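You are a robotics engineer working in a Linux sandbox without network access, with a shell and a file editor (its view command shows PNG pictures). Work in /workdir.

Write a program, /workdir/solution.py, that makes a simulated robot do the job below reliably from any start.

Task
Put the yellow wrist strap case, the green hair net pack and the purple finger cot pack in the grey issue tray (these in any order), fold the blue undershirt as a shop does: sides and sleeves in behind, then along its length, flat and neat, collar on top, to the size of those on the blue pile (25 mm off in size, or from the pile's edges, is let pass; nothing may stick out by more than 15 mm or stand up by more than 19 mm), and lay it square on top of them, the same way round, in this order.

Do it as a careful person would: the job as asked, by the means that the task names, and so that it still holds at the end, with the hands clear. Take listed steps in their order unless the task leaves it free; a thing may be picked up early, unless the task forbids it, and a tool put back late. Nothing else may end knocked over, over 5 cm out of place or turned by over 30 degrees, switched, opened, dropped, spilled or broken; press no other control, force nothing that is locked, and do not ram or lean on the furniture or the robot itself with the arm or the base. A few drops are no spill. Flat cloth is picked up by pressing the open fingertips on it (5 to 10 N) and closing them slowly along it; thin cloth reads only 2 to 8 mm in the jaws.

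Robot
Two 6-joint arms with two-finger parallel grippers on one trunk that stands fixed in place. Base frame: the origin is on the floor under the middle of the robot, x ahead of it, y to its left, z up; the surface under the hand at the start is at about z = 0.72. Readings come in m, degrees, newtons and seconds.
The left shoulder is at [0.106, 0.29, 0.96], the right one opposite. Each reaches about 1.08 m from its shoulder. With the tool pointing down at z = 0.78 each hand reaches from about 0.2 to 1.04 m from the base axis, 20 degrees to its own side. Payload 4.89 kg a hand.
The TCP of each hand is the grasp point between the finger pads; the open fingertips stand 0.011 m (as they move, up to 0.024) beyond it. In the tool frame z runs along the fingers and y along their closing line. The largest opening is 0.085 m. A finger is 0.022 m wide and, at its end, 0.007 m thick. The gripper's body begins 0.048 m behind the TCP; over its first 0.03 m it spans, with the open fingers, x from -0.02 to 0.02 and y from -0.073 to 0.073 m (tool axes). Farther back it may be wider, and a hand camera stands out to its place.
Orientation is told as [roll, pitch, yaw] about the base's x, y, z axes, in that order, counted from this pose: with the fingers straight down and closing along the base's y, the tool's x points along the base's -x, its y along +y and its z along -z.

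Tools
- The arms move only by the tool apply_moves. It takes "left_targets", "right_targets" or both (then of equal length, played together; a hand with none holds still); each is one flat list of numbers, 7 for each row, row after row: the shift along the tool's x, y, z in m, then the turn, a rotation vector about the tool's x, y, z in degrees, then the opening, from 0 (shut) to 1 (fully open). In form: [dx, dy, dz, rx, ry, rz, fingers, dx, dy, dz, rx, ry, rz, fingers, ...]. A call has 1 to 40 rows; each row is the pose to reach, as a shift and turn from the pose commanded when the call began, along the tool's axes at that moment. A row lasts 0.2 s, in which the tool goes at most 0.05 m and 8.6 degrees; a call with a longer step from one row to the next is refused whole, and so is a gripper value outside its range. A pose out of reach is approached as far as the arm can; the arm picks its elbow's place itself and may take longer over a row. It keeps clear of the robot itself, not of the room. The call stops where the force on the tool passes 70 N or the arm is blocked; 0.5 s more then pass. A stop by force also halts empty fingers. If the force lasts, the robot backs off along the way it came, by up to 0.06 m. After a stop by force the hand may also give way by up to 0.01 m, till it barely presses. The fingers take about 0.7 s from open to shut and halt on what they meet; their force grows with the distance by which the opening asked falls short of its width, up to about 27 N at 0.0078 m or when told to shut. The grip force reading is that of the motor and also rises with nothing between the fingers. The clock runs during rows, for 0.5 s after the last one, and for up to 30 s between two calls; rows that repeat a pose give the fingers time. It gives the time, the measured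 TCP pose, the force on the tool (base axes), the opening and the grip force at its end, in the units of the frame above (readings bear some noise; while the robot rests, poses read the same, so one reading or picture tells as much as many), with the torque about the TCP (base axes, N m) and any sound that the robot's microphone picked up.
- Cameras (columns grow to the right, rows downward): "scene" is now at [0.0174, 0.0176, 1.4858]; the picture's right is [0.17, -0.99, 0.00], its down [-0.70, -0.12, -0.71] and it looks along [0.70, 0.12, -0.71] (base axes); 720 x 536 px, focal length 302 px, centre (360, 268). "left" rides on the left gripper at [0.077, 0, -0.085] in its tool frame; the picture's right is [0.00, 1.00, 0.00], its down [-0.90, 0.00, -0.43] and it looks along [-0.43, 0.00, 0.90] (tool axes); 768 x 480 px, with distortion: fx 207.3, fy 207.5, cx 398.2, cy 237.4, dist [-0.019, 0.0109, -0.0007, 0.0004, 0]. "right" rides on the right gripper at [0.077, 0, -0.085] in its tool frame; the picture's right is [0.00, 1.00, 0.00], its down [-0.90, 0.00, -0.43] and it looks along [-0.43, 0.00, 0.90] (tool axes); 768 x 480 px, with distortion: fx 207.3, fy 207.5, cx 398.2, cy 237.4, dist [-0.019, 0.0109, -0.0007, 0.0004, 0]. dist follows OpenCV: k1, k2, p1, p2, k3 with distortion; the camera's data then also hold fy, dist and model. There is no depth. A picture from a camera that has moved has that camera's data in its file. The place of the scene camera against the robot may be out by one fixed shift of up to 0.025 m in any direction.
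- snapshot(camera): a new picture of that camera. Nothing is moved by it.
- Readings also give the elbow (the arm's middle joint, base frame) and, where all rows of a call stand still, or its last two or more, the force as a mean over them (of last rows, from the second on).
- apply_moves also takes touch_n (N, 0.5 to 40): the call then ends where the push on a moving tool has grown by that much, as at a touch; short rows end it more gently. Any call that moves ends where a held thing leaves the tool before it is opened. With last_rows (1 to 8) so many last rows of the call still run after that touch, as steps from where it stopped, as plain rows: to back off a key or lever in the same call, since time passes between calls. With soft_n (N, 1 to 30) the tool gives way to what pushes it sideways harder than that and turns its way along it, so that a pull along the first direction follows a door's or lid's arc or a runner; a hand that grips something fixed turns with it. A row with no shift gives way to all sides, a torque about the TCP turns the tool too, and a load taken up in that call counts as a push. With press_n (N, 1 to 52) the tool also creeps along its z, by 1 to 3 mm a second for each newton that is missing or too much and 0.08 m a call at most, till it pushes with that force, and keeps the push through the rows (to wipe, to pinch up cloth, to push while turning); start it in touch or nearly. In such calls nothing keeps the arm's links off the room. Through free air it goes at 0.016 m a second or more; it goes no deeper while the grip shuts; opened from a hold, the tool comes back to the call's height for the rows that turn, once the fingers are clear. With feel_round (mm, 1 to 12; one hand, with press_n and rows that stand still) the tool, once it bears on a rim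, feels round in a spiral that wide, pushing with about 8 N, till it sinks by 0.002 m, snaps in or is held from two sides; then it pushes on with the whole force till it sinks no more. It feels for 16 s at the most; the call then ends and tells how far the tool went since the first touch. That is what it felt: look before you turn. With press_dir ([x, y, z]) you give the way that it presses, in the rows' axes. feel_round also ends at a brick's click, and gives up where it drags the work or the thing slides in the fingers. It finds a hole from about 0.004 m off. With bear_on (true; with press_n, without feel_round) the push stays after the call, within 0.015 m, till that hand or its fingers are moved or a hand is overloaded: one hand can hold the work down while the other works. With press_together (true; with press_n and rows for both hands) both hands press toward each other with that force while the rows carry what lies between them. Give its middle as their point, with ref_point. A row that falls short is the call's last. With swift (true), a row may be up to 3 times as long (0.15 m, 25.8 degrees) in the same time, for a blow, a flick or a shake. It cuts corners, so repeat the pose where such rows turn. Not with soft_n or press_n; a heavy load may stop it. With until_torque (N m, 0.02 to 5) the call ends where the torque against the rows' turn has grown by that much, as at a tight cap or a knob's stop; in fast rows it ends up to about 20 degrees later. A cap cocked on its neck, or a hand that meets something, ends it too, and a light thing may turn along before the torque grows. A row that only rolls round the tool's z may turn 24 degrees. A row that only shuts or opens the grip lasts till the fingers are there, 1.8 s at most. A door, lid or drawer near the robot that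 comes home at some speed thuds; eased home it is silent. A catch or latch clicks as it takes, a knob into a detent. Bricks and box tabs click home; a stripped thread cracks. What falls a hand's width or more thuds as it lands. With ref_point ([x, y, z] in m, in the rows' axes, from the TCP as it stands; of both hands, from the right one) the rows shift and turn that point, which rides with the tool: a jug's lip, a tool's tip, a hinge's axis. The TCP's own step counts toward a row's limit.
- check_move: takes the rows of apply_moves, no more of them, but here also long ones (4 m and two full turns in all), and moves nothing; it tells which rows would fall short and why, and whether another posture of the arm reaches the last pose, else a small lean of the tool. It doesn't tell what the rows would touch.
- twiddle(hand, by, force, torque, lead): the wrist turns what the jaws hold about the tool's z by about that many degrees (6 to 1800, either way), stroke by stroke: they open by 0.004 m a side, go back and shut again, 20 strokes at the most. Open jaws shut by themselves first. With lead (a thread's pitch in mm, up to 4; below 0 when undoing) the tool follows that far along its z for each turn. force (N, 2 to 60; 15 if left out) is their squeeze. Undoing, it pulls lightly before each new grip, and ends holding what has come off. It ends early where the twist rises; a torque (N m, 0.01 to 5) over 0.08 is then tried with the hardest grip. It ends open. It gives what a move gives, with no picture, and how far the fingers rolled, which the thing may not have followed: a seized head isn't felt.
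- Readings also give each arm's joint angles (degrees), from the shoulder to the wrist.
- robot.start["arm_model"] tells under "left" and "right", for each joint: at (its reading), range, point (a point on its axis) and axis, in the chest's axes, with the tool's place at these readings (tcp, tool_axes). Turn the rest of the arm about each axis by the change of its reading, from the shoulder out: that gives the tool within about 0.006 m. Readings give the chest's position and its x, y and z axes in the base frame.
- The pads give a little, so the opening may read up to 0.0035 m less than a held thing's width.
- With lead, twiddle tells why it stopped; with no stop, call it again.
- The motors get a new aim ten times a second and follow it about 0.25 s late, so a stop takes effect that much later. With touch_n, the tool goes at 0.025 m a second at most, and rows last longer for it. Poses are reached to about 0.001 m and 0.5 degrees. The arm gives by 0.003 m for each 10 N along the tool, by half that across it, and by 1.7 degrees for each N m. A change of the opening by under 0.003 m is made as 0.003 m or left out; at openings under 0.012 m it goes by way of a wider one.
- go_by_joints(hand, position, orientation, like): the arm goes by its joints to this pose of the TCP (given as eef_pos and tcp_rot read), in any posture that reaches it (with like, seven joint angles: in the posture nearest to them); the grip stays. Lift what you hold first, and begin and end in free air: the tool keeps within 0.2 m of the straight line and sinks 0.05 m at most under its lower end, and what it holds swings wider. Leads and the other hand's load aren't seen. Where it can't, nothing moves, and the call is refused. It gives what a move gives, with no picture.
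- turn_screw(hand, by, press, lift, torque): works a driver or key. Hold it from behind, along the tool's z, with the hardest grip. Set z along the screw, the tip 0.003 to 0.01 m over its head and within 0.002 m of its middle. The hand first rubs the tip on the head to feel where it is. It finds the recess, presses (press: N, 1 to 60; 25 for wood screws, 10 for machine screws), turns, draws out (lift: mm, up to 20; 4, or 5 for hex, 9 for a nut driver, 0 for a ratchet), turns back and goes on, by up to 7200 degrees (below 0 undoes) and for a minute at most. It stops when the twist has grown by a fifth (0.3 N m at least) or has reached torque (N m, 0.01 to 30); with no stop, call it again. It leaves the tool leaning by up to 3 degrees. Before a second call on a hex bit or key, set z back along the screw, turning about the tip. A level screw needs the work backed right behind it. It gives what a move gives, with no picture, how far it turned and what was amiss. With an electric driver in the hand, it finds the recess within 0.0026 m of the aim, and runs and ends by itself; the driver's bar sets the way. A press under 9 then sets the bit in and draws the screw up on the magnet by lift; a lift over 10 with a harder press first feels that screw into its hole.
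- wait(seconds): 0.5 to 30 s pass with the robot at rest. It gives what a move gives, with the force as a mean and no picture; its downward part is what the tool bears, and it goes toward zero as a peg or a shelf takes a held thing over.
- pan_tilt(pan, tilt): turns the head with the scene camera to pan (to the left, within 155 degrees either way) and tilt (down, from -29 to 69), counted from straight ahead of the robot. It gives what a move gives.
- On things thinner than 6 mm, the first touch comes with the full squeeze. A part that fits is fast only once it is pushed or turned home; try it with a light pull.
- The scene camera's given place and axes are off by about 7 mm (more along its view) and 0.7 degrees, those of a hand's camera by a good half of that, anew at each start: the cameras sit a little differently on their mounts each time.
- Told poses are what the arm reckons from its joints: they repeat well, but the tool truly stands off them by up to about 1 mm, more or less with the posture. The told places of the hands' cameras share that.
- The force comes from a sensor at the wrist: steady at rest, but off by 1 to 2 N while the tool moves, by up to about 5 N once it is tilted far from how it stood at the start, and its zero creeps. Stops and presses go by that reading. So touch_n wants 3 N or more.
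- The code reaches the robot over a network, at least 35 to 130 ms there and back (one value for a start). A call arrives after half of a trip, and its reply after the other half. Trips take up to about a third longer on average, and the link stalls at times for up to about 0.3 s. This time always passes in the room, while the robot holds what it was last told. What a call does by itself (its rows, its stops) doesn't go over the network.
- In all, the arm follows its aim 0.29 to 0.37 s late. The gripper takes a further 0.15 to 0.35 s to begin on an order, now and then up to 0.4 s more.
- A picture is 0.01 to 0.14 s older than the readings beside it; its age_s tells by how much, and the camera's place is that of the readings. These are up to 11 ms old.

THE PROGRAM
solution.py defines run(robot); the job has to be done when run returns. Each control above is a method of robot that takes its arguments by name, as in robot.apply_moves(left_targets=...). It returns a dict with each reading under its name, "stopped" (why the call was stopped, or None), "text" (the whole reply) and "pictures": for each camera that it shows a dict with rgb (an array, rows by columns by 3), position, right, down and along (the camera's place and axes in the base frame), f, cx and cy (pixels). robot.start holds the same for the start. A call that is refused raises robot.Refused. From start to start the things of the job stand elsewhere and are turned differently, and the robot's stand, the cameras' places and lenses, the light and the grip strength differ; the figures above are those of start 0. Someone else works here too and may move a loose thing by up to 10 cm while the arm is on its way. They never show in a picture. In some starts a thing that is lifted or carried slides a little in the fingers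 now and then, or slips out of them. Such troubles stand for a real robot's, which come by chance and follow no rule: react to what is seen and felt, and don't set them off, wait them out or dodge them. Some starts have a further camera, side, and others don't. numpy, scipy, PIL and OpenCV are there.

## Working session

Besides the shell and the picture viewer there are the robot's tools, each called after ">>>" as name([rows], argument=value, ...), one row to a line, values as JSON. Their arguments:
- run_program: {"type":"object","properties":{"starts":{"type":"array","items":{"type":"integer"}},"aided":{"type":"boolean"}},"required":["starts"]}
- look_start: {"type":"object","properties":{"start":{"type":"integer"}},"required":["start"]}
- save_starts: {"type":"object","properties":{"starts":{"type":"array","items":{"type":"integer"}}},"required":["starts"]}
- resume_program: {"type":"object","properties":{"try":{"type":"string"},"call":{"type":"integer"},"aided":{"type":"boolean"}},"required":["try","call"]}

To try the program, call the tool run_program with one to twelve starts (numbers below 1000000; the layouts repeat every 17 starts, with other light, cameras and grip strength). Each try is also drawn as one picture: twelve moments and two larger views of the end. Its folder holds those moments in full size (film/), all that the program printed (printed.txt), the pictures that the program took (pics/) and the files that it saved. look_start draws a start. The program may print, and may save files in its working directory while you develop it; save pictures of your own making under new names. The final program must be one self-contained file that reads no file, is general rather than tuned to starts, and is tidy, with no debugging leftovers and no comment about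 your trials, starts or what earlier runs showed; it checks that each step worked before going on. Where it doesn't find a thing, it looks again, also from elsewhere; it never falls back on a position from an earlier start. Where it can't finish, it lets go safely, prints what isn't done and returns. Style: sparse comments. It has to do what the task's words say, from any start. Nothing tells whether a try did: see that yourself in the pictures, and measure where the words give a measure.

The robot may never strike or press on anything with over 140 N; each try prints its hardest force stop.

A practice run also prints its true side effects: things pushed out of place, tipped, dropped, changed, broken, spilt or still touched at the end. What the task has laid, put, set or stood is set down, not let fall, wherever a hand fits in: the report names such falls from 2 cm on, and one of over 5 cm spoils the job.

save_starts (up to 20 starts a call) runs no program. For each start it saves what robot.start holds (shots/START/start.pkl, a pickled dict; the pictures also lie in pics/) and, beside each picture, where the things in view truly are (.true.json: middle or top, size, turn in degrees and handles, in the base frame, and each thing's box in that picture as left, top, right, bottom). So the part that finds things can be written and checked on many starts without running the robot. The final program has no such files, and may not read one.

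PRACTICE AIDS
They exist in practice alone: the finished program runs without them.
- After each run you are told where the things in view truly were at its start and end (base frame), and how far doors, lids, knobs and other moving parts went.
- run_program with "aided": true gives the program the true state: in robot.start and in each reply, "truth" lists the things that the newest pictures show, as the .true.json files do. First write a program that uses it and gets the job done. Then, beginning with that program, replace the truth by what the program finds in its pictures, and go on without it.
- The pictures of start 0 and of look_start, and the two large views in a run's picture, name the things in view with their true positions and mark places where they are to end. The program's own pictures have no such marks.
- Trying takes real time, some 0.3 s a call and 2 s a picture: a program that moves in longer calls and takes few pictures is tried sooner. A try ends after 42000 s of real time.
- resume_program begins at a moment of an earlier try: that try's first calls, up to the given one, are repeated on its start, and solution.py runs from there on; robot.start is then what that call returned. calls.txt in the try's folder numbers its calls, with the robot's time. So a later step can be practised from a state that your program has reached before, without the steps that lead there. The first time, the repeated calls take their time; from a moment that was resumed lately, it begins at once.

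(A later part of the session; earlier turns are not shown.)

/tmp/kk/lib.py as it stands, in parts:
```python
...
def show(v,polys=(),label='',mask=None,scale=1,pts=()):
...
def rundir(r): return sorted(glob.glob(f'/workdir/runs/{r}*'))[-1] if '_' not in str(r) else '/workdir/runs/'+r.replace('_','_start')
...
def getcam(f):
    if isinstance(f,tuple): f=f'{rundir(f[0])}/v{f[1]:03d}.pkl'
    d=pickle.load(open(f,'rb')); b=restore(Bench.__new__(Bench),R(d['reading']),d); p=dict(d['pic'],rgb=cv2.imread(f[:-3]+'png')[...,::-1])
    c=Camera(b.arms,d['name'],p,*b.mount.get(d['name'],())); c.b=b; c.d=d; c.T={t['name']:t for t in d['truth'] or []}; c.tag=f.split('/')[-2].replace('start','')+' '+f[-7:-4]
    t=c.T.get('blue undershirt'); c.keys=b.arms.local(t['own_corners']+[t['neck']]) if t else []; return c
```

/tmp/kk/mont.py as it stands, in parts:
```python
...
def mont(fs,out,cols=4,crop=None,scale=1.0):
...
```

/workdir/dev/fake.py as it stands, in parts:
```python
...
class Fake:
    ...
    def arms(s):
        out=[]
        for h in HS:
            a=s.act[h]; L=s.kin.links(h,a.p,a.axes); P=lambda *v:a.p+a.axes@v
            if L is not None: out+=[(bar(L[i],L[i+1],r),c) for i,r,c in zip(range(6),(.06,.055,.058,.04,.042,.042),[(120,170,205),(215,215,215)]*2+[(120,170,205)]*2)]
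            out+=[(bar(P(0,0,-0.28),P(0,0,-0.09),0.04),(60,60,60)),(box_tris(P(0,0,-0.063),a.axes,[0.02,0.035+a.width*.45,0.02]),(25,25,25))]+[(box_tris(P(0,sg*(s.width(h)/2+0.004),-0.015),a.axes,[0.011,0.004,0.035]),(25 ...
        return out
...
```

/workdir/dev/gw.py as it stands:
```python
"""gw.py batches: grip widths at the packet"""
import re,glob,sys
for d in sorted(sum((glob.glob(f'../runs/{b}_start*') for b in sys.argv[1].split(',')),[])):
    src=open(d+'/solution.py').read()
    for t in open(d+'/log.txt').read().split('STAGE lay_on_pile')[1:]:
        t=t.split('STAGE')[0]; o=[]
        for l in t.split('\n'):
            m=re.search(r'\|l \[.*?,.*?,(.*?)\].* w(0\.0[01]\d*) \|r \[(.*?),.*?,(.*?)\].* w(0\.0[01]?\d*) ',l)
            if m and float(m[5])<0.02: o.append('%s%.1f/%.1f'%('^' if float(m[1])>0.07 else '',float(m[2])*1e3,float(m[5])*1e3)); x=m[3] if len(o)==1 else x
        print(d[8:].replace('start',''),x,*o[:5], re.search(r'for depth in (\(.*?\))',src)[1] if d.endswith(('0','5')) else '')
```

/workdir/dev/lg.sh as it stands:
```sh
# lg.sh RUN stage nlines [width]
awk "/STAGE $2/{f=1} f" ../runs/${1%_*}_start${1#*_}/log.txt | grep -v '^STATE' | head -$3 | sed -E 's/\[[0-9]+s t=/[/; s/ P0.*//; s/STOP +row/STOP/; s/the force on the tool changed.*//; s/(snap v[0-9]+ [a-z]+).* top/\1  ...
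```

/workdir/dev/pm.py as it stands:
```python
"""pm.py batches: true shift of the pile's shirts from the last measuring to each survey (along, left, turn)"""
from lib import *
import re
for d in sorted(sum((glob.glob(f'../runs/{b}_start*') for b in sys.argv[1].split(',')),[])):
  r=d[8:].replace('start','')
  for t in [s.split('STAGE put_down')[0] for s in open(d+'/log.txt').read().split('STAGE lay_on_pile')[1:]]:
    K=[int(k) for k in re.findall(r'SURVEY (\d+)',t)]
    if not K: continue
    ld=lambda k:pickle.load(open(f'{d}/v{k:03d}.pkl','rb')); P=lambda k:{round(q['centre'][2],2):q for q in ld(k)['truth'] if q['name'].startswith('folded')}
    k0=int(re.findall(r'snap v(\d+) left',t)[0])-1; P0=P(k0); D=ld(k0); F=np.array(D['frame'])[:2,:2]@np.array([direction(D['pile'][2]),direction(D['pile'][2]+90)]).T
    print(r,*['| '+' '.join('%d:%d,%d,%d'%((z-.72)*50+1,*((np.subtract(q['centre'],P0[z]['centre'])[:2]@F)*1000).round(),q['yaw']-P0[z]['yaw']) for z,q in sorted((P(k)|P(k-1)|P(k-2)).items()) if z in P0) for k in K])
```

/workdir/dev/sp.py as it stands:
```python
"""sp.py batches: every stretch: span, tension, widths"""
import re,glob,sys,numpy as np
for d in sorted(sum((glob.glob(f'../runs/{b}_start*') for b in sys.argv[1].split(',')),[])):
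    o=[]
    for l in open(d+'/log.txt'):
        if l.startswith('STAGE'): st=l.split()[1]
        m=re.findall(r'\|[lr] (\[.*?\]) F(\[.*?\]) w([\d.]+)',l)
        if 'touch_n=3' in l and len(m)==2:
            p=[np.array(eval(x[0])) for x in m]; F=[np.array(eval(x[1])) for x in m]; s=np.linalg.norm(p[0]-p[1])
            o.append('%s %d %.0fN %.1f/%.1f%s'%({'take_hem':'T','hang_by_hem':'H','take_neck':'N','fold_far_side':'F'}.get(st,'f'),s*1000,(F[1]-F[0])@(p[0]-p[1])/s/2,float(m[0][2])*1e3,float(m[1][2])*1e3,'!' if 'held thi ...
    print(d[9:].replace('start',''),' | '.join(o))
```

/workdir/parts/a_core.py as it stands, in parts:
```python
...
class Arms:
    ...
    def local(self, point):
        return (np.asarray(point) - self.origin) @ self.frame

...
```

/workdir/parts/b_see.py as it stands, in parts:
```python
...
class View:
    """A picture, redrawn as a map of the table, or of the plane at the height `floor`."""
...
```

>>> run_program(starts=[148,149,151,152,153,154,155,156,158,162,163,164], aided=true)

```text
start 148: the program ran to its end; ended at 404 s after 215 calls; force stops 0; side effects: none; picture: runs/072_start148/film.png
truly, at the start (base frame, m): yellow wrist strap case middle [0.635, 0.245, 0.733], turned -89.0 degrees; tray top [0.882, 0.333, 0.724], turned -93.0 degrees; green hair net pack middle [0.697, 0.378, 0.735], turned -113.0 degrees; purple finger cot pack middle [0.566, 0.371, 0.735], turned -94.0 degrees; blue undershirt middle [0.706, -0.133, 0.759], its own corners (two of the hem, then the upper outer ends) [[0.585, -0.077, 0.722], [0.661, -0.109, 0.722], [0.686, -0.199, 0.721], [0.638, -0.004, 0.721]], the middle of its top edge [0.825, -0.153, 0.722], 14% lying open; grey issue tray middle [0.882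, 0.333, 0.737], turned -93.0 degrees
truly, at the end (base frame, m): yellow wrist strap case middle [0.843, 0.346, 0.737], turned -4.0 degrees; tray top [0.881, 0.338, 0.724], turned -93.0 degrees; green hair net pack middle [0.928, 0.363, 0.739], turned 178.0 degrees; purple finger cot pack middle [0.925, 0.3, 0.739], turned 176.0 degrees; blue undershirt middle [0.772, -0.568, 0.791], its own corners (two of the hem, then the upper outer ends) [[0.879, -0.484, 0.786], [0.882, -0.593, 0.794], [0.778, -0.51, 0.789], [0.786, -0.56, 0.788]], the middle of its top edge [0.927, -0.468, 0.78], 28% lying open; folded blue undershirt middle [0.795, -0.565, 0.769], turned -71.0 degrees; folded blue undershirt middle [0.807, -0.569, 0.749], turned -70.0 degrees; folded blue undershirt middle [0.801, -0.565, 0.729], turned -72.0 degrees; grey issue tray middle [0.881, 0.338, 0.737], turned -93.0 degrees
wall 16:55:45
Not done: the undershirt folded and laid on the pile (the folded shirt does not lie flat).

start 149: the program ran to its end; ended at 118 s after 93 calls; force stops 0; side effects: none; picture: runs/072_start149/film.png
truly, at the start (base frame, m): yellow wrist strap case middle [0.739, -0.262, 0.733], turned -128.0 degrees; tray top [0.813, -0.438, 0.724], turned -100.0 degrees; green hair net pack middle [0.679, -0.187, 0.735], turned -146.0 degrees; purple finger cot pack middle [0.574, -0.171, 0.735], turned -135.0 degrees; blue undershirt middle [0.475, -0.542, 0.759], its own corners (two of the hem, then the upper outer ends) [[0.486, -0.41, 0.722], [0.482, -0.492, 0.722], [0.405, -0.546, 0.721], [0.572, -0.434, 0.721]], the middle of its top edge [0.496, -0.661, 0.722], 14% lying open
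truly, at the end (base frame, m): yellow wrist strap case middle [0.769, -0.425, 0.737], turned 170.0 degrees; tray top [0.813, -0.438, 0.724], turned -100.0 degrees; green hair net pack middle [0.864, -0.419, 0.739], turned 170.0 degrees; purple finger cot pack middle [0.855, -0.477, 0.739], turned 170.0 degrees; blue undershirt middle [0.475, -0.542, 0.759], its own corners (two of the hem, then the upper outer ends) [[0.486, -0.41, 0.722], [0.482, -0.492, 0.722], [0.405, -0.546, 0.721], [0.572, -0.434, 0.721]], the middle of its top edge [0.496, -0.661, 0.722], 14% lying open; folded blue undershirt middle [0.151, -0.953, 0.769], turned -137.0 degrees; folded blue undershirt middle [0.162, -0.967, 0.749], turned -136.0 degrees; folded blue undershirt middle [0.159, -0.961, 0.729], turned -139.0 degrees
wall 16:55:27
Not done: the undershirt folded and laid on the pile (the left hand does not reach far enough to spread it out).

start 151: the program ran to its end; ended at 403 s after 216 calls; force stops 0; side effects: none; picture: runs/072_start151/film.png
truly, at the start (base frame, m): yellow wrist strap case middle [0.69, 0.404, 0.733], turned -72.0 degrees; tray top [0.873, 0.376, 0.724], turned -58.0 degrees; green hair net pack middle [0.598, 0.462, 0.735], turned -67.0 degrees; purple finger cot pack middle [0.52, 0.413, 0.735], turned -98.0 degrees; blue undershirt middle [0.755, -0.011, 0.759], its own corners (two of the hem, then the upper outer ends) [[0.623, -0.008, 0.722], [0.705, -0.007, 0.722], [0.764, -0.08, 0.721], [0.642, 0.08, 0.721]], the middle of its top edge [0.873, 0.017, 0.722], 14% lying open
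truly, at the end (base frame, m): yellow wrist strap case middle [0.834, 0.363, 0.737], turned -152.0 degrees; tray top [0.873, 0.38, 0.724], turned -59.0 degrees; green hair net pack middle [0.904, 0.424, 0.739], turned -148.0 degrees; purple finger cot pack middle [0.931, 0.37, 0.739], turned -153.0 degrees; blue undershirt middle [0.717, -0.386, 0.791], its own corners (two of the hem, then the upper outer ends) [[0.832, -0.301, 0.789], [0.86, -0.418, 0.788], [0.732, -0.365, 0.784], [0.729, -0.384, 0.794]], the middle of its top edge [0.895, -0.344, 0.781], 29% lying open; folded blue undershirt middle [0.743, -0.378, 0.769], turned -76.0 degrees; folded blue undershirt middle [0.757, -0.377, 0.749], turned -75.0 degrees; folded blue undershirt middle [0.75, -0.371, 0.729], turned -78.0 degrees
wall 16:55:42

start 152: the program ran to its end; ended at 385 s after 209 calls; force stops 0; side effects: none; picture: runs/072_start152/film.png
truly, at the start (base frame, m): yellow wrist strap case middle [0.709, 0.5, 0.733], turned -106.0 degrees; tray top [0.838, 0.361, 0.724], turned -88.0 degrees; green hair net pack middle [0.561, 0.348, 0.735], turned -64.0 degrees; purple finger cot pack middle [0.597, 0.506, 0.735], turned -28.0 degrees; blue undershirt middle [0.753, 0.071, 0.759], its own corners (two of the hem, then the upper outer ends) [[0.625, 0.107, 0.722], [0.705, 0.087, 0.722], [0.744, 0.002, 0.721], [0.666, 0.187, 0.721]], the middle of its top edge [0.874, 0.069, 0.722], 14% lying open
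truly, at the end (base frame, m): yellow wrist strap case middle [0.794, 0.368, 0.737], turned -177.0 degrees; tray top [0.837, 0.364, 0.724], turned -88.0 degrees; green hair net pack middle [0.882, 0.392, 0.739], turned 2.0 degrees; purple finger cot pack middle [0.882, 0.327, 0.739], turned -1.0 degrees; blue undershirt middle [0.792, -0.356, 0.79], its own corners (two of the hem, then the upper outer ends) [[0.969, -0.318, 0.783], [0.93, -0.456, 0.784], [0.771, -0.393, 0.784], [0.789, -0.375, 0.784]], the middle of its top edge [0.959, -0.381, 0.783], 29% lying open; folded blue undershirt middle [0.816, -0.357, 0.769], turned -105.0 degrees; folded blue undershirt middle [0.827, -0.361, 0.749], turned -103.0 degrees; folded blue undershirt middle [0.822, -0.352, 0.729], turned -105.0 degrees; grey issue tray middle [0.837, 0.364, 0.737], turned -88.0 degrees
wall 16:55:44

start 153: the program ran to its end; ended at 247 s after 148 calls; force stops 0; side effects: none; picture: runs/072_start153/film.png
truly, at the start (base frame, m): yellow wrist strap case middle [0.855, 0.353, 0.733], turned -100.0 degrees; tray top [1.048, 0.251, 0.724], turned -70.0 degrees; green hair net pack middle [0.752, 0.376, 0.735], turned -115.0 degrees; purple finger cot pack middle [0.655, 0.399, 0.735], turned -97.0 degrees; blue undershirt middle [0.743, -0.088, 0.759], its own corners (two of the hem, then the upper outer ends) [[0.633, -0.015, 0.722], [0.703, -0.058, 0.722], [0.714, -0.151, 0.721], [0.696, 0.049, 0.721]], the middle of its top edge [0.858, -0.127, 0.722], 14% lying open
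truly, at the end (base frame, m): yellow wrist strap case middle [1.002, 0.24, 0.737], turned -160.0 degrees; tray top [1.047, 0.252, 0.724], turned -70.0 degrees; green hair net pack middle [1.082, 0.291, 0.739], turned -160.0 degrees; purple finger cot pack middle [1.102, 0.236, 0.739], turned -160.0 degrees; blue undershirt middle [0.765, -0.082, 0.757], its own corners (two of the hem, then the upper outer ends) [[0.725, -0.167, 0.795], [0.761, -0.237, 0.722], [0.762, -0.01, 0.721], [0.691, -0.035, 0.721]], the middle of its top edge [0.797, 0.089, 0.735], 14% lying open; folded blue undershirt middle [0.889, -0.503, 0.769], turned -108.0 degrees; folded blue undershirt middle [0.902, -0.505, 0.749], turned -107.0 degrees; folded blue undershirt middle [0.897, -0.495, 0.729], turned -109.0 degrees
wall 16:55:29
Not done: the undershirt folded and laid on the pile (the hem is rolled up).

start 154: the program ran to its end; ended at 395 s after 219 calls; force stops 0; side effects: none; picture: runs/072_start154/film.png
truly, at the start (base frame, m): yellow wrist strap case middle [0.779, 0.34, 0.733], turned -68.0 degrees; tray top [0.953, 0.36, 0.724], turned -101.0 degrees; green hair net pack middle [0.679, 0.245, 0.735], turned -82.0 degrees; purple finger cot pack middle [0.588, 0.374, 0.735], turned 77.0 degrees; blue undershirt middle [0.792, -0.047, 0.759], its own corners (two of the hem, then the upper outer ends) [[0.682, 0.027, 0.722], [0.752, -0.017, 0.722], [0.762, -0.11, 0.721], [0.746, 0.091, 0.721]], the middle of its top edge [0.907, -0.086, 0.722], 14% lying open
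truly, at the end (base frame, m): yellow wrist strap case middle [0.905, 0.38, 0.737], turned -9.0 degrees; tray top [0.948, 0.366, 0.724], turned -101.0 degrees; green hair net pack middle [1.0, 0.382, 0.739], turned -11.0 degrees; purple finger cot pack middle [0.99, 0.319, 0.739], turned -14.0 degrees; blue undershirt middle [0.854, -0.538, 0.79], its own corners (two of the hem, then the upper outer ends) [[0.999, -0.488, 0.788], [0.99, -0.604, 0.793], [0.884, -0.485, 0.79], [0.878, -0.574, 0.788]], the middle of its top edge [1.019, -0.517, 0.783], 28% lying open; folded blue undershirt middle [0.855, -0.526, 0.769], turned -90.0 degrees; folded blue undershirt middle [0.871, -0.525, 0.749], turned -89.0 degrees; folded blue undershirt middle [0.864, -0.525, 0.729], turned -92.0 degrees
wall 16:55:51

start 155: the program ran to its end; ended at 243 s after 149 calls; force stops 0; side effects: none; picture: runs/072_start155/film.png
truly, at the start (base frame, m): yellow wrist strap case middle [0.82, 0.256, 0.733], turned -126.0 degrees; tray top [0.928, 0.451, 0.724], turned -88.0 degrees; green hair net pack middle [0.721, 0.366, 0.735], turned -79.0 degrees; purple finger cot pack middle [0.646, 0.31, 0.735], turned -74.0 degrees; blue undershirt middle [0.804, -0.088, 0.759], its own corners (two of the hem, then the upper outer ends) [[0.696, -0.01, 0.722], [0.765, -0.056, 0.722], [0.772, -0.15, 0.721], [0.761, 0.051, 0.721]], the middle of its top edge [0.917, -0.131, 0.722], 14% lying open
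truly, at the end (base frame, m): yellow wrist strap case middle [0.885, 0.459, 0.737], turned -176.0 degrees; tray top [0.93, 0.455, 0.724], turned -88.0 degrees; green hair net pack middle [0.977, 0.485, 0.739], turned -177.0 degrees; purple finger cot pack middle [0.981, 0.425, 0.739], turned 1.0 degrees; blue undershirt middle [0.733, -0.004, 0.746], its own corners (two of the hem, then the upper outer ends) [[0.775, -0.101, 0.722], [0.769, -0.023, 0.796], [0.752, 0.096, 0.736], [0.673, 0.124, 0.721]], the middle of its top edge [0.827, 0.079, 0.722], 20% lying open; folded blue undershirt middle [0.838, -0.404, 0.769], turned -102.0 degrees; folded blue undershirt middle [0.854, -0.411, 0.749], turned -101.0 degrees; folded blue undershirt middle [0.848, -0.402, 0.729], turned -103.0 degrees
wall 16:55:49
Not done: the undershirt folded and laid on the pile (a move was stopped).

start 156: the program ran to its end; ended at 426 s after 234 calls; force stops 0; side effects: none; picture: runs/072_start156/film.png
truly, at the start (base frame, m): yellow wrist strap case middle [0.798, 0.237, 0.733], turned -63.0 degrees; tray top [0.996, 0.285, 0.724], turned -124.0 degrees; green hair net pack middle [0.646, 0.394, 0.735], turned -94.0 degrees; purple finger cot pack middle [0.603, 0.244, 0.735], turned -105.0 degrees; blue undershirt middle [0.73, -0.16, 0.759], its own corners (two of the hem, then the upper outer ends) [[0.608, -0.109, 0.722], [0.685, -0.138, 0.722], [0.713, -0.227, 0.721], [0.658, -0.034, 0.721]], the middle of its top edge [0.85, -0.176, 0.722], 14% lying open
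truly, at the end (base frame, m): yellow wrist strap case middle [1.053, 0.287, 0.737], turned -25.0 degrees; tray top [1.089, 0.264, 0.724], turned -116.0 degrees; green hair net pack middle [1.141, 0.275, 0.739], turned 158.0 degrees; purple finger cot pack middle [1.12, 0.212, 0.739], turned 153.0 degrees; blue undershirt middle [0.842, -0.561, 0.79], its own corners (two of the hem, then the upper outer ends) [[0.983, -0.469, 0.792], [0.975, -0.615, 0.789], [0.847, -0.549, 0.784], [0.862, -0.589, 0.789]], the middle of its top edge [1.013, -0.544, 0.781], 29% lying open; folded blue undershirt middle [0.852, -0.555, 0.769], turned -89.0 degrees; folded blue undershirt middle [0.868, -0.552, 0.749], turned -88.0 degrees; folded blue undershirt middle [0.862, -0.551, 0.729], turned -90.0 degrees
wall 16:55:30
Not done: the undershirt folded and laid on the pile (the folded shirt is not of the pile's size).

start 158: the program ran to its end; ended at 370 s after 199 calls; force stops 0; side effects: none; picture: runs/072_start158/film.png
truly, at the start (base frame, m): yellow wrist strap case middle [0.743, 0.415, 0.733], turned -63.0 degrees; tray top [0.896, 0.268, 0.724], turned -85.0 degrees; green hair net pack middle [0.649, 0.282, 0.735], turned -124.0 degrees; purple finger cot pack middle [0.504, 0.321, 0.735], turned -98.0 degrees; blue undershirt middle [0.655, 0.014, 0.759], its own corners (two of the hem, then the upper outer ends) [[0.535, 0.071, 0.722], [0.611, 0.038, 0.722], [0.635, -0.052, 0.721], [0.588, 0.143, 0.721]], the middle of its top edge [0.774, -0.007, 0.722], 14% lying open; folded blue undershirt middle [0.754, -0.398, 0.769], turned -96.0 degrees; folded blue undershirt middle [0.771, -0.405, 0.749], turned -95.0 degrees;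 folded blue undershirt middle [0.765, -0.402, 0.729], turned -98.0 degrees
truly, at the end (base frame, m): yellow wrist strap case middle [0.865, 0.28, 0.737], turned 3.0 degrees; tray top [0.904, 0.278, 0.724], turned -86.0 degrees; green hair net pack middle [0.946, 0.309, 0.739], turned -173.0 degrees; purple finger cot pack middle [0.951, 0.247, 0.739], turned -177.0 degrees; blue undershirt middle [0.737, -0.384, 0.79], its own corners (two of the hem, then the upper outer ends) [[0.889, -0.356, 0.785], [0.85, -0.49, 0.792], [0.772, -0.354, 0.784], [0.759, -0.425, 0.791]], the middle of its top edge [0.907, -0.399, 0.78], 28% lying open; folded blue undershirt middle [0.765, -0.39, 0.769], turned -99.0 degrees; folded blue undershirt middle [0.772, -0.395, 0.749], turned -96.0 degrees; folded blue undershirt middle [0.765, -0.39, 0.729], turned -99.0 degrees
wall 16:55:52

start 162: the program ran to its end; ended at 359 s after 196 calls; force stops 0; side effects: none; picture: runs/072_start162/film.png
truly, at the start (base frame, m): yellow wrist strap case middle [0.703, 0.246, 0.733], turned -116.0 degrees; tray top [0.9, 0.335, 0.724], turned -62.0 degrees; green hair net pack middle [0.685, 0.383, 0.735], turned 86.0 degrees; purple finger cot pack middle [0.594, 0.346, 0.735], turned -98.0 degrees; blue undershirt middle [0.772, -0.112, 0.759], its own corners (two of the hem, then the upper outer ends) [[0.667, -0.03, 0.722], [0.734, -0.079, 0.722], [0.738, -0.172, 0.721], [0.734, 0.029, 0.721]], the middle of its top edge [0.883, -0.159, 0.722], 14% lying open
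truly, at the end (base frame, m): yellow wrist strap case middle [0.864, 0.327, 0.737], turned -155.0 degrees; tray top [0.899, 0.338, 0.724], turned -62.0 degrees; green hair net pack middle [0.931, 0.383, 0.739], turned 27.0 degrees; purple finger cot pack middle [0.959, 0.327, 0.739], turned -154.0 degrees; blue undershirt middle [0.798, -0.464, 0.789], its own corners (two of the hem, then the upper outer ends) [[0.952, -0.466, 0.785], [0.938, -0.573, 0.783], [0.852, -0.431, 0.792], [0.8, -0.506, 0.788]], the middle of its top edge [0.963, -0.505, 0.783], 29% lying open; folded blue undershirt middle [0.81, -0.474, 0.769], turned -105.0 degrees; folded blue undershirt middle [0.824, -0.478, 0.749], turned -104.0 degrees; folded blue undershirt middle [0.816, -0.468, 0.729], turned -106.0 degrees; grey issue tray middle [0.899, 0.338, 0.737], turned -62.0 degrees
wall 16:55:27

start 163: the program ran to its end; ended at 363 s after 201 calls; force stops 0; side effects: none; picture: runs/072_start163/film.png
truly, at the start (base frame, m): yellow wrist strap case middle [0.671, 0.344, 0.733], turned -71.0 degrees; tray top [0.902, 0.41, 0.724], turned -55.0 degrees; green hair net pack middle [0.585, 0.375, 0.735], turned -88.0 degrees; purple finger cot pack middle [0.505, 0.423, 0.735], turned -119.0 degrees; blue undershirt middle [0.734, 0.026, 0.759], its own corners (two of the hem, then the upper outer ends) [[0.602, 0.029, 0.722], [0.684, 0.03, 0.722], [0.743, -0.043, 0.721], [0.621, 0.117, 0.721]], the middle of its top edge [0.852, 0.054, 0.722], 14% lying open
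truly, at the end (base frame, m): yellow wrist strap case middle [0.853, 0.388, 0.737], turned -144.0 degrees; tray top [0.898, 0.413, 0.724], turned -55.0 degrees; green hair net pack middle [0.92, 0.464, 0.739], turned -144.0 degrees; purple finger cot pack middle [0.956, 0.415, 0.739], turned -146.0 degrees; blue undershirt middle [0.738, -0.573, 0.793], its own corners (two of the hem, then the upper outer ends) [[0.868, -0.491, 0.79], [0.89, -0.608, 0.79], [0.743, -0.509, 0.788], [0.751, -0.574, 0.788]], the middle of its top edge [0.898, -0.522, 0.78], 27% lying open; folded blue undershirt middle [0.751, -0.566, 0.769], turned -80.0 degrees; folded blue undershirt middle [0.766, -0.561, 0.749], turned -79.0 degrees; folded blue undershirt middle [0.759, -0.555, 0.729], turned -82.0 degrees
wall 16:55:30
Not done: the undershirt folded and laid on the pile (the folded shirt hangs over the pile's edge).

start 164: the program ran to its end; ended at 365 s after 196 calls; force stops 0; side effects: none; picture: runs/072_start164/film.png
truly, at the start (base frame, m): yellow wrist strap case middle [0.625, 0.293, 0.733], turned -65.0 degrees; tray top [0.951, 0.354, 0.724], turned -81.0 degrees; green hair net pack middle [0.63, 0.433, 0.735], turned -50.0 degrees; purple finger cot pack middle [0.541, 0.42, 0.735], turned -71.0 degrees; blue undershirt middle [0.734, 0.01, 0.759], its own corners (two of the hem, then the upper outer ends) [[0.641, 0.105, 0.722], [0.701, 0.048, 0.722], [0.693, -0.045, 0.721], [0.716, 0.155, 0.721]], the middle of its top edge [0.839, -0.051, 0.722], 14% lying open
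truly, at the end (base frame, m): yellow wrist strap case middle [0.906, 0.356, 0.737], turned 9.0 degrees; tray top [0.949, 0.357, 0.724], turned -81.0 degrees; green hair net pack middle [0.992, 0.391, 0.739], turned -171.0 degrees; purple finger cot pack middle [1.002, 0.333, 0.739], turned -171.0 degrees; blue undershirt middle [0.784, -0.435, 0.79], its own corners (two of the hem, then the upper outer ends) [[0.925, -0.343, 0.789], [0.927, -0.488, 0.788], [0.786, -0.389, 0.788], [0.813, -0.469, 0.799]], the middle of its top edge [0.944, -0.378, 0.787], 27% lying open; folded blue undershirt middle [0.793, -0.428, 0.769], turned -72.0 degrees; folded blue undershirt middle [0.806, -0.431, 0.749], turned -71.0 degrees; folded blue undershirt middle [0.799, -0.424, 0.729], turned -74.0 degrees
wall 16:55:31
```

```bash
cd /workdir/dev && python seq.py 072 | tr -d '\n' | sed 's/ #[0-9]* \[[^|]*|l\?/\n/g'; python sp.py 072; python ln.py 072; python sk.py 072 | head -12; python pm.py 072 | cut -c1-40; python gw.py 072; python fin.py $(ls ../runs | grep 072_ | sed 's/start//' | paste -sd,) 0 -1 | cut -c1-12,38-
```

```text
148   T  S3-S1 HH NK FAR NEAR LEN LAY SM !the folded shirt does not lie flat@g PD
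149 !the left hand does not reach far enough to spread it out@attempt
151   T  S9-S1 HH NK FAR NEAR LEN LAY SM
152   T  S1-S2 HH NK FAR NEAR LEN LAY SM
153   T  S3-S3 HH NK FAR !the hem is rolled up@attempt PD
154   T  S2-S1 HH NK FAR NEAR LEN LAY SM
155   T  S2-S0 HH NK !a move was stopped@stretch PD
156   T  S1-S2 HH NK FAR NEAR LEN LAY SM !the folded shirt is not of the pile's size@g PD
158   T  S2-S1 HH NK FAR NEAR LEN LAY SM
162   T  S2-S1 HH NK FAR NEAR LEN LAY SM
163   T  S9-S0 HH NK FAR NEAR LEN LAY SM !the folded shirt hangs over the pile's edge@g PD
164   T  S2-S1 HH NK FAR NEAR LEN LAY SM
72_148 T 637 2N 5.7/3.2 | H 478 2N 2.4/2.7 | N 664 2N 4.3/2.7 | F 628 3N 3.5/4.1
72_149 
72_151 T 621 2N 4.5/4.0 | H 453 2N 2.9/3.2 | N 668 3N 3.5/3.2 | F 639 3N 4.0/4.5
72_152 T 634 2N 5.5/4.4 | H 484 2N 3.2/3.2 | N 672 2N 3.6/3.2 | F 636 2N 3.6/7.2
72_153 T 612 1N 6.3/3.9 | H 480 1N 3.6/2.7 | N 655 1N 3.9/2.7 | F 610 2N 3.6/5.1
72_154 T 637 2N 5.7/4.0 | H 491 3N 2.1/2.7 | N 661 2N 4.0/2.7 | F 642 3N 6.1/4.4
72_155 T 645 2N 5.2/4.4 | H 491 1N 4.0/2.9
72_156 T 666 2N 5.4/2.0 | H 478 2N 2.4/2.7 | N 664 2N 2.7/2.7 | F 640 3N 3.7/4.1
72_158 T 640 2N 6.9/4.5 | H 490 2N 2.4/3.3 | N 670 1N 4.8/3.3 | F 641 3N 4.5/4.8
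72_162 T 641 2N 6.8/7.2 | H 486 2N 6.0/2.7 | N 675 2N 4.0/2.7 | F 633 3N 3.6/5.6
72_163 T 642 2N 4.0/2.5 | H 477 2N 2.8/2.8 | N 666 2N 3.7/2.8 | F 632 2N 4.3/4.0
72_164 T 653 2N 5.3/4.0 | H 493 2N 2.3/3.3 | N 667 2N 3.3/3.3 | F 642 2N 4.3/4.3
072_148  329 310 320 274 280 | 300 300 267 279 281 | -172,-117 -106, 154  127,-145  160, 134  164,  47 |  18 22,-50
072_151  336 322 319 257 277 | 323 317 306 267 270 | -162,-131 -158, 136  156,-132  148, 138  163,  -4 |  14 28,-38
072_152  321 309 314 271 262 | 317 321 316 274 291 | -156,-140 -162, 135  165,-146  154, 145  158,  10 | -14 32,-31
072_154  331 313 320 272 275 | 314 319 302 276 286 | -142,-157 -147, 119  177,-145  154, 140  169,   9 |   0 22,-42
072_156  334 316 319 260 282 | 314 310 294 269 295 | -154,-134 -137, 135  156,-152  157, 143  168,   7 |   2 23,-43
072_158  336 316 317 267 288 | 323 320 318 272 273 | -162,-133 -160, 139  158,-137  158, 136  162,   7 |  -7 28,-39
072_162  331 316 324 270 269 | 315 309 304 283 290 | -154,-129 -146, 154  154,-149  157, 141  166,  10 | -16 18,-41
072_163  330 319 312 270 272 | 297 298 282 271 275 | -144,-136 -127, 134  154,-135  154, 140  161,  16 |   9 22,-51
072_164  333 319 321 265 267 | 317 315 317 273 270 | -158,-133 -146, 140  157,-145  170, 125  165,   3 |  18 33,-43
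         331 316 318 267 275 | 313 312 300 274 281 | -156,-134 -143, 139  156,-143  157, 138  164,  12 |   3 25,-42
           4   4   3   5   8 |   8   8  16   5   9 |    9,  10   17,  10   13,   6    6,   6    3,  13 |  12 5,6
neck-fold, right, left side, fold width, shoulder width (table | pile) | near R, near L, far R, far L, neck | pile
072_148      2.7  -11.9   -8.7    1.4   18.5   22.4   15.3  -12.9  -59.0  -32.1 -142.3  140.9  357.4  278.4
072_151      1.1   -3.7   -7.3   -1.8   14.3   27.6    0.8   -1.8   -1.8   -1.9 -154.1  144.0  358.6  277.9
072_152      1.0   -8.9  -11.5   -3.1  -14.1   32.2   -6.4    3.0   20.9    7.1 -155.7  155.5  346.9  292.4
072_154      1.1   -6.3  -11.4   -0.8   -0.4   22.3   -6.2   -1.5   -3.0    7.0 -148.1  155.9  352.6  281.3
072_156      1.6  -10.8   -9.1   -2.1    1.7   22.6    7.4   -3.5  -23.8   -4.2 -142.8  151.0  349.0  283.8
072_158      0.7    0.5   -2.9    0.0   -6.8   28.3    5.5   -4.7   -6.7    1.0 -159.5  151.9  354.0  285.8
072_162     -0.7   -2.7   -3.6   -6.2  -16.0   18.3   14.5   -0.1  -15.6   -3.1 -149.3  159.2  353.1  280.4
072_163      1.9  -10.9   -6.3   -2.0    8.8   21.9   -1.1    2.7  -16.9   -0.3 -135.8  154.1  355.5  283.2
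072_164     -1.4    3.0   -0.9   -4.5   17.6   33.0    4.4   -9.0  -10.8  -15.4 -150.2  162.5  356.5  270.5
          angle   seen   true  shoff    yaw      x  nearY   farY  nearS   farS  nearX   farX    len    wid
mean        0.89  -5.76  -6.85  -2.12   2.61  25.41   3.81  -3.07 -12.97  -4.65-148.65 152.75 353.74 281.51
sd          1.18   5.06   3.55   2.16  12.37   4.78   7.45   4.92  20.20  11.56   6.99   6.47   3.62   5.67
072_148 | 1:0,0,0 2:0,0,0 3:0,0,0 | 1:0,
072_151 | 1:0,0,0 2:0,0,0 3:0,0,0 | 1:0,
072_152 | 1:1,0,0 2:0,0,0 3:4,0,0 | 1:1,
072_154 | 1:0,0,0 2:0,0,0 3:0,0,0 | 1:0,
072_156 | 1:0,0,0 2:0,0,0 3:0,0,0 | 1:0,
072_158 | 1:0,0,0 2:0,0,0 3:10,-3,-2 | 1
072_162 | 1:0,0,0 2:0,0,0 3:0,0,0 | 1:0,
072_163 | 1:0,0,0 2:0,0,0 3:0,0,0
072_164 | 1:0,0,0 2:0,0,0 3:0,0,0 | 1:0,
072_148 0.032 6.5/3.2 6.5/7.6 ^4.9/5.7 ^4.9/3.5 
072_151 0.056 6.7/4.8 6.7/6.4 ^7.2/7.2 ^7.2/7.2 
072_152 0.059 7.2/6.8 ^6.8/4.7 ^6.8/4.7 
072_154 0.035 6.3/8.4 ^6.3/7.1 ^6.1/7.1 
072_156 0.027 6.8/7.5 ^6.8/7.1 ^6.8/7.1 
072_158 0.048 8.4/4.5 8.1/7.2 ^7.5/7.2 ^6.9/7.2 
072_162 0.055 9.6/6.0 ^8.8/5.2 ^8.4/5.2 
072_163 0.03 6.8/4.3 6.8/7.1 ^6.8/6.8 ^6.8/6.8 
072_164 0.067 7.9/5.0 7.9/7.9 ^7.9/8.3 ^7.6/7.9 
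072_148 53 o[[-6, 4], [-22, 7]] [[7, 13], [-7, 14]] true [[1, 6], [-14, 9]] 1.2s
072_148 68 o[[-2, 9], [-17, 9]] [[5, 14], [5, 17]] true [[1, 9], [-11, 18]] 1.1s
072_151 57 o[[0, 11], [-15, -3]] [[10, 14], [-6, 7]] true [[-15, 2], [-25, -1]] 1.0s
072_151 69 o[[1, 12], [-10, 1]] [[9, 14], [0, 9]] true [[-8, -3], [-14, 2]] 1.1s
072_152 54 o[[-4, 9], [-10, 6]] [[2, 17], [-1, 14]] true [[-4, 12], [-11, 8]] 1.0s
072_152 66 o[[-6, 12], [-10, 8]] [[0, 18], [0, 16]] true [[-8, 10], [-5, 9]] 1.0s
072_154 58 o[[-19, 14], [-3, -3]] [[-5, 21], [2, 4]] true [[-21, 9], [-11, -1]] 1.0s
072_154 67 o[[-13, 11], [10, -1]] [[-7, 24], [15, 3]] true [[-24, 22], [7, 4]] 1.0s
072_156 64 o[[-18, 16], [-10, 3]] [[-5, 20], [-2, 12]] true [[-16, 10], [-17, 7]] 1.0s
072_156 73 o[[-18, 17], [0, 3]] [[-5, 22], [7, 10]] true [[-16, 16], [-13, 8]] 1.0s
072_158 53 o[[-5, 1], [-6, 2]] [[2, 9], [5, 13]] true [[-7, 4], [-18, 6]] 1.0s
072_158 62 o[[-6, 2], [-8, 3]] [[0, 11], [6, 13]] true [[-8, 1], [-12, 4]] 1.0s
072_162 53 o[[-9, 5], [-7, 10]] [[-3, 9], [-2, 24]] true [[-13, -9], [-10, 20]] 1.0s
072_162 59 o[[-11, 5], [-2, 13]] [[-3, 10], [7, 22]] true [[-16, 13], [-13, 18]] 1.0s
072_163 60 o[[-27, 17], [-6, 3]] [[-6, 26], [3, 7]] true [[-25, 1], [-15, 5]] 1.0s
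072_163 60 o[[-27, 17], [-6, 3]] [[-6, 26], [3, 7]] true [[-25, 1], [-15, 5]] 1.0s
072_164 54 o[[-10, 1], [-7, -7]] [[-3, 8], [0, 1]] true [[-15, 3], [0, 5]] 1.0s
072_164 63 o[[-12, 2], [-3, -4]] [[-3, 10], [3, 2]] true [[-12, 9], [0, 5]] 1.0s
```

View /workdir/v/a.png

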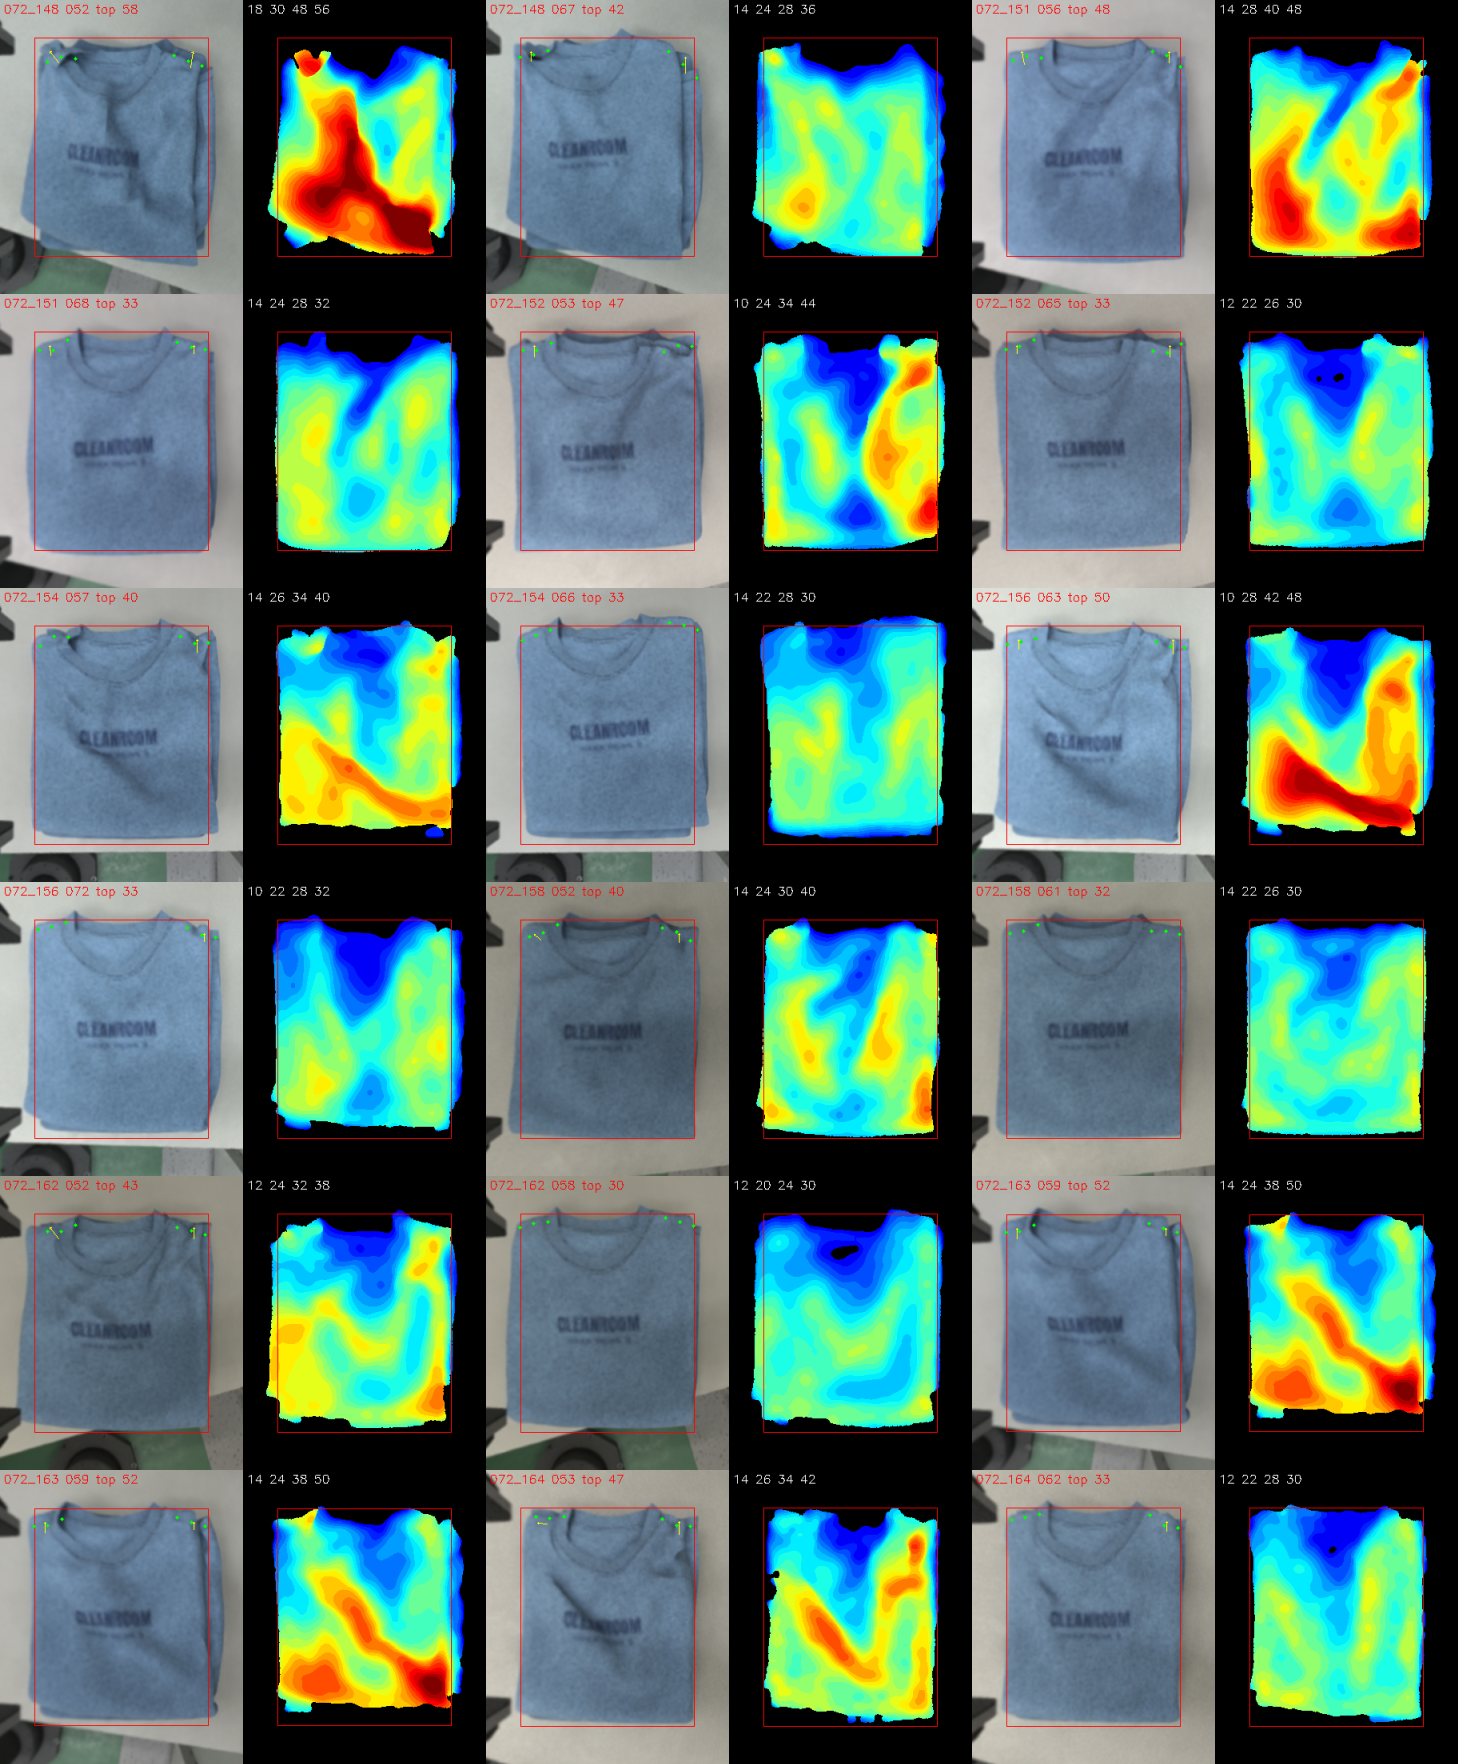

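```bash
cd /workdir/dev && cat > fl.py <<'EOF'
"""fl.py runs: views through fold_length"""
from lib import *
import re
ims=[]
for r in sys.argv[1].split(','):
    txt=open(rundir(r)+'/log.txt').read()
    if 'STAGE lay_on_pile' not in txt: continue
    t=txt.split('STAGE fold_length')[-1]; a,b=t.split('STAGE lay_on_pile')[:2]
    ks=re.findall(r'snap v(\d+)',a)[-2:]+re.findall(r'snap v(\d+) left',b)[:1]
    for k in ks:
        c=getcam((r,int(k))); v=View(c,x=(-0.04,0.4),y=(-0.45,0.5),step=0.002,floor=0.006)
        C=c.b.arms.local(c.T['blue undershirt']['corners'])
        ims.append(show(v,[],c.tag,pts=[p for p in C if p[2]<0.03],scale=1.2))
mont(ims,'/workdir/v/b.png',3,scale=1)
EOF
python fl.py 072_148,072_156,072_163,071_137,072_158,072_164; sh lg.sh 072_156 fold_length 14 | grep -v snap | cut -c1-150;  sh lg.sh 072_164 fold_length 14 | grep -v snap | cut -c1-150
```

```text
STAGE fold_length t 282.3 None
#111 [284.2] 6 |l [0.125,0.219,0.33] F[0.4,-0.1,-0.6] w0.0853 |r [0.184,-0.318,0.134] F[2.8,1.6,1.7] w0.0354 
#112 [286.5] 7 |l [0.125,0.219,0.329] F[1.1,-0.2,0.2] w0.0853 |r [0.125,-0.222,0.33] F[-0.3,-1.1,0.3] w0.0853 
#113 [290.8] 17 |l [0.083,-0.315,0.026] F[-0.2,-1.6,1.9] w0.0044 |r [0.291,-0.321,0.095] F[0.8,0.1,0.2] w0.049 
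#114 [294.9] 17 |l [0.09,-0.303,0.034] F[1.0,0.3,0.2] w0.0044 |r [0.291,-0.31,0.026] F[2.8,-0.1,3.6] w0.0041 
#115 [300.9] 22 |l [0.068,-0.219,0.312] F[0.4,0.0,-0.3] w0.0041 |r [0.268,-0.229,0.314] F[-0.4,0.4,1.0] w0.0037 
#116 [304.8] 10 |l [0.054,0.106,0.045] F[0.8,0.9,1.2] w0.0037 |r [0.253,0.077,0.053] F[-0.4,-0.1,1.9] w0.0037 
#117 [307.7] 9 |l [0.05,0.187,0.138] F[0.9,0.7,0.1] w0.0347 |r [0.25,0.124,0.132] F[0.2,0.1,0.3] w0.0347 
STAGE lay_on_pile t 307.7 [[0.0097, 0.1197], [0.2966, 0.115]]
#118 [310.0] 8 |l [0.095,0.322,0.33] F[0.0,0.3,-0.3] w0.0853 |r [0.34,-0.554,0.371] F[-0.3,-0.9,0.2] w0.0853 
STAGE fold_length t 237.4 None
#93 [239.3] 6 |l [0.125,0.38,0.33] F[-0.1,0.5,-0.2] w0.0851 |r [0.172,-0.156,0.134] F[0.8,0.8,-2.0] w0.0347 
#94 [241.7] 7 |l [0.124,0.38,0.33] F[-0.5,0.4,-0.2] w0.0851 |r [0.125,-0.06,0.331] F[0.2,-0.8,0.6] w0.0851 
#95 [246.3] 17 |l [0.072,-0.157,0.027] F[-0.6,-1.3,3.2] w0.0033 |r [0.29,-0.157,0.097] F[0.3,-0.4,-0.5] w0.0475 
#96 [250.7] 17 |l [0.071,-0.142,0.035] F[-0.1,0.5,0.4] w0.0033 |r [0.29,-0.145,0.027] F[1.6,-1.6,2.3] w0.0036 
#97 [256.6] 24 |l [0.05,-0.164,0.313] F[-0.1,0.3,-0.1] w0.0033 |r [0.27,-0.174,0.312] F[-0.8,0.3,-0.7] w0.0036 
#98 [259.8] 10 |l [0.084,0.188,0.046] F[0.1,0.8,-0.2] w0.0033 |r [0.301,0.15,0.053] F[-0.4,-0.5,0.6] w0.0036 
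#99 [262.7] 9 |l [0.082,0.269,0.138] F[-0.3,1.6,-0.6] w0.0347 |r [0.293,0.192,0.129] F[-0.3,-0.3,0.1] w0.0353 
STAGE lay_on_pile t 262.7 [[0.057, 0.2029], [0.332, 0.1889]]
#100 [264.9] 7 |l [0.1,0.374,0.331] F[-0.5,1.0,-0.5] w0.0851 |r [0.32,-0.43,0.37] F[-0.1,-0.5,0.6] w0.0848 
```

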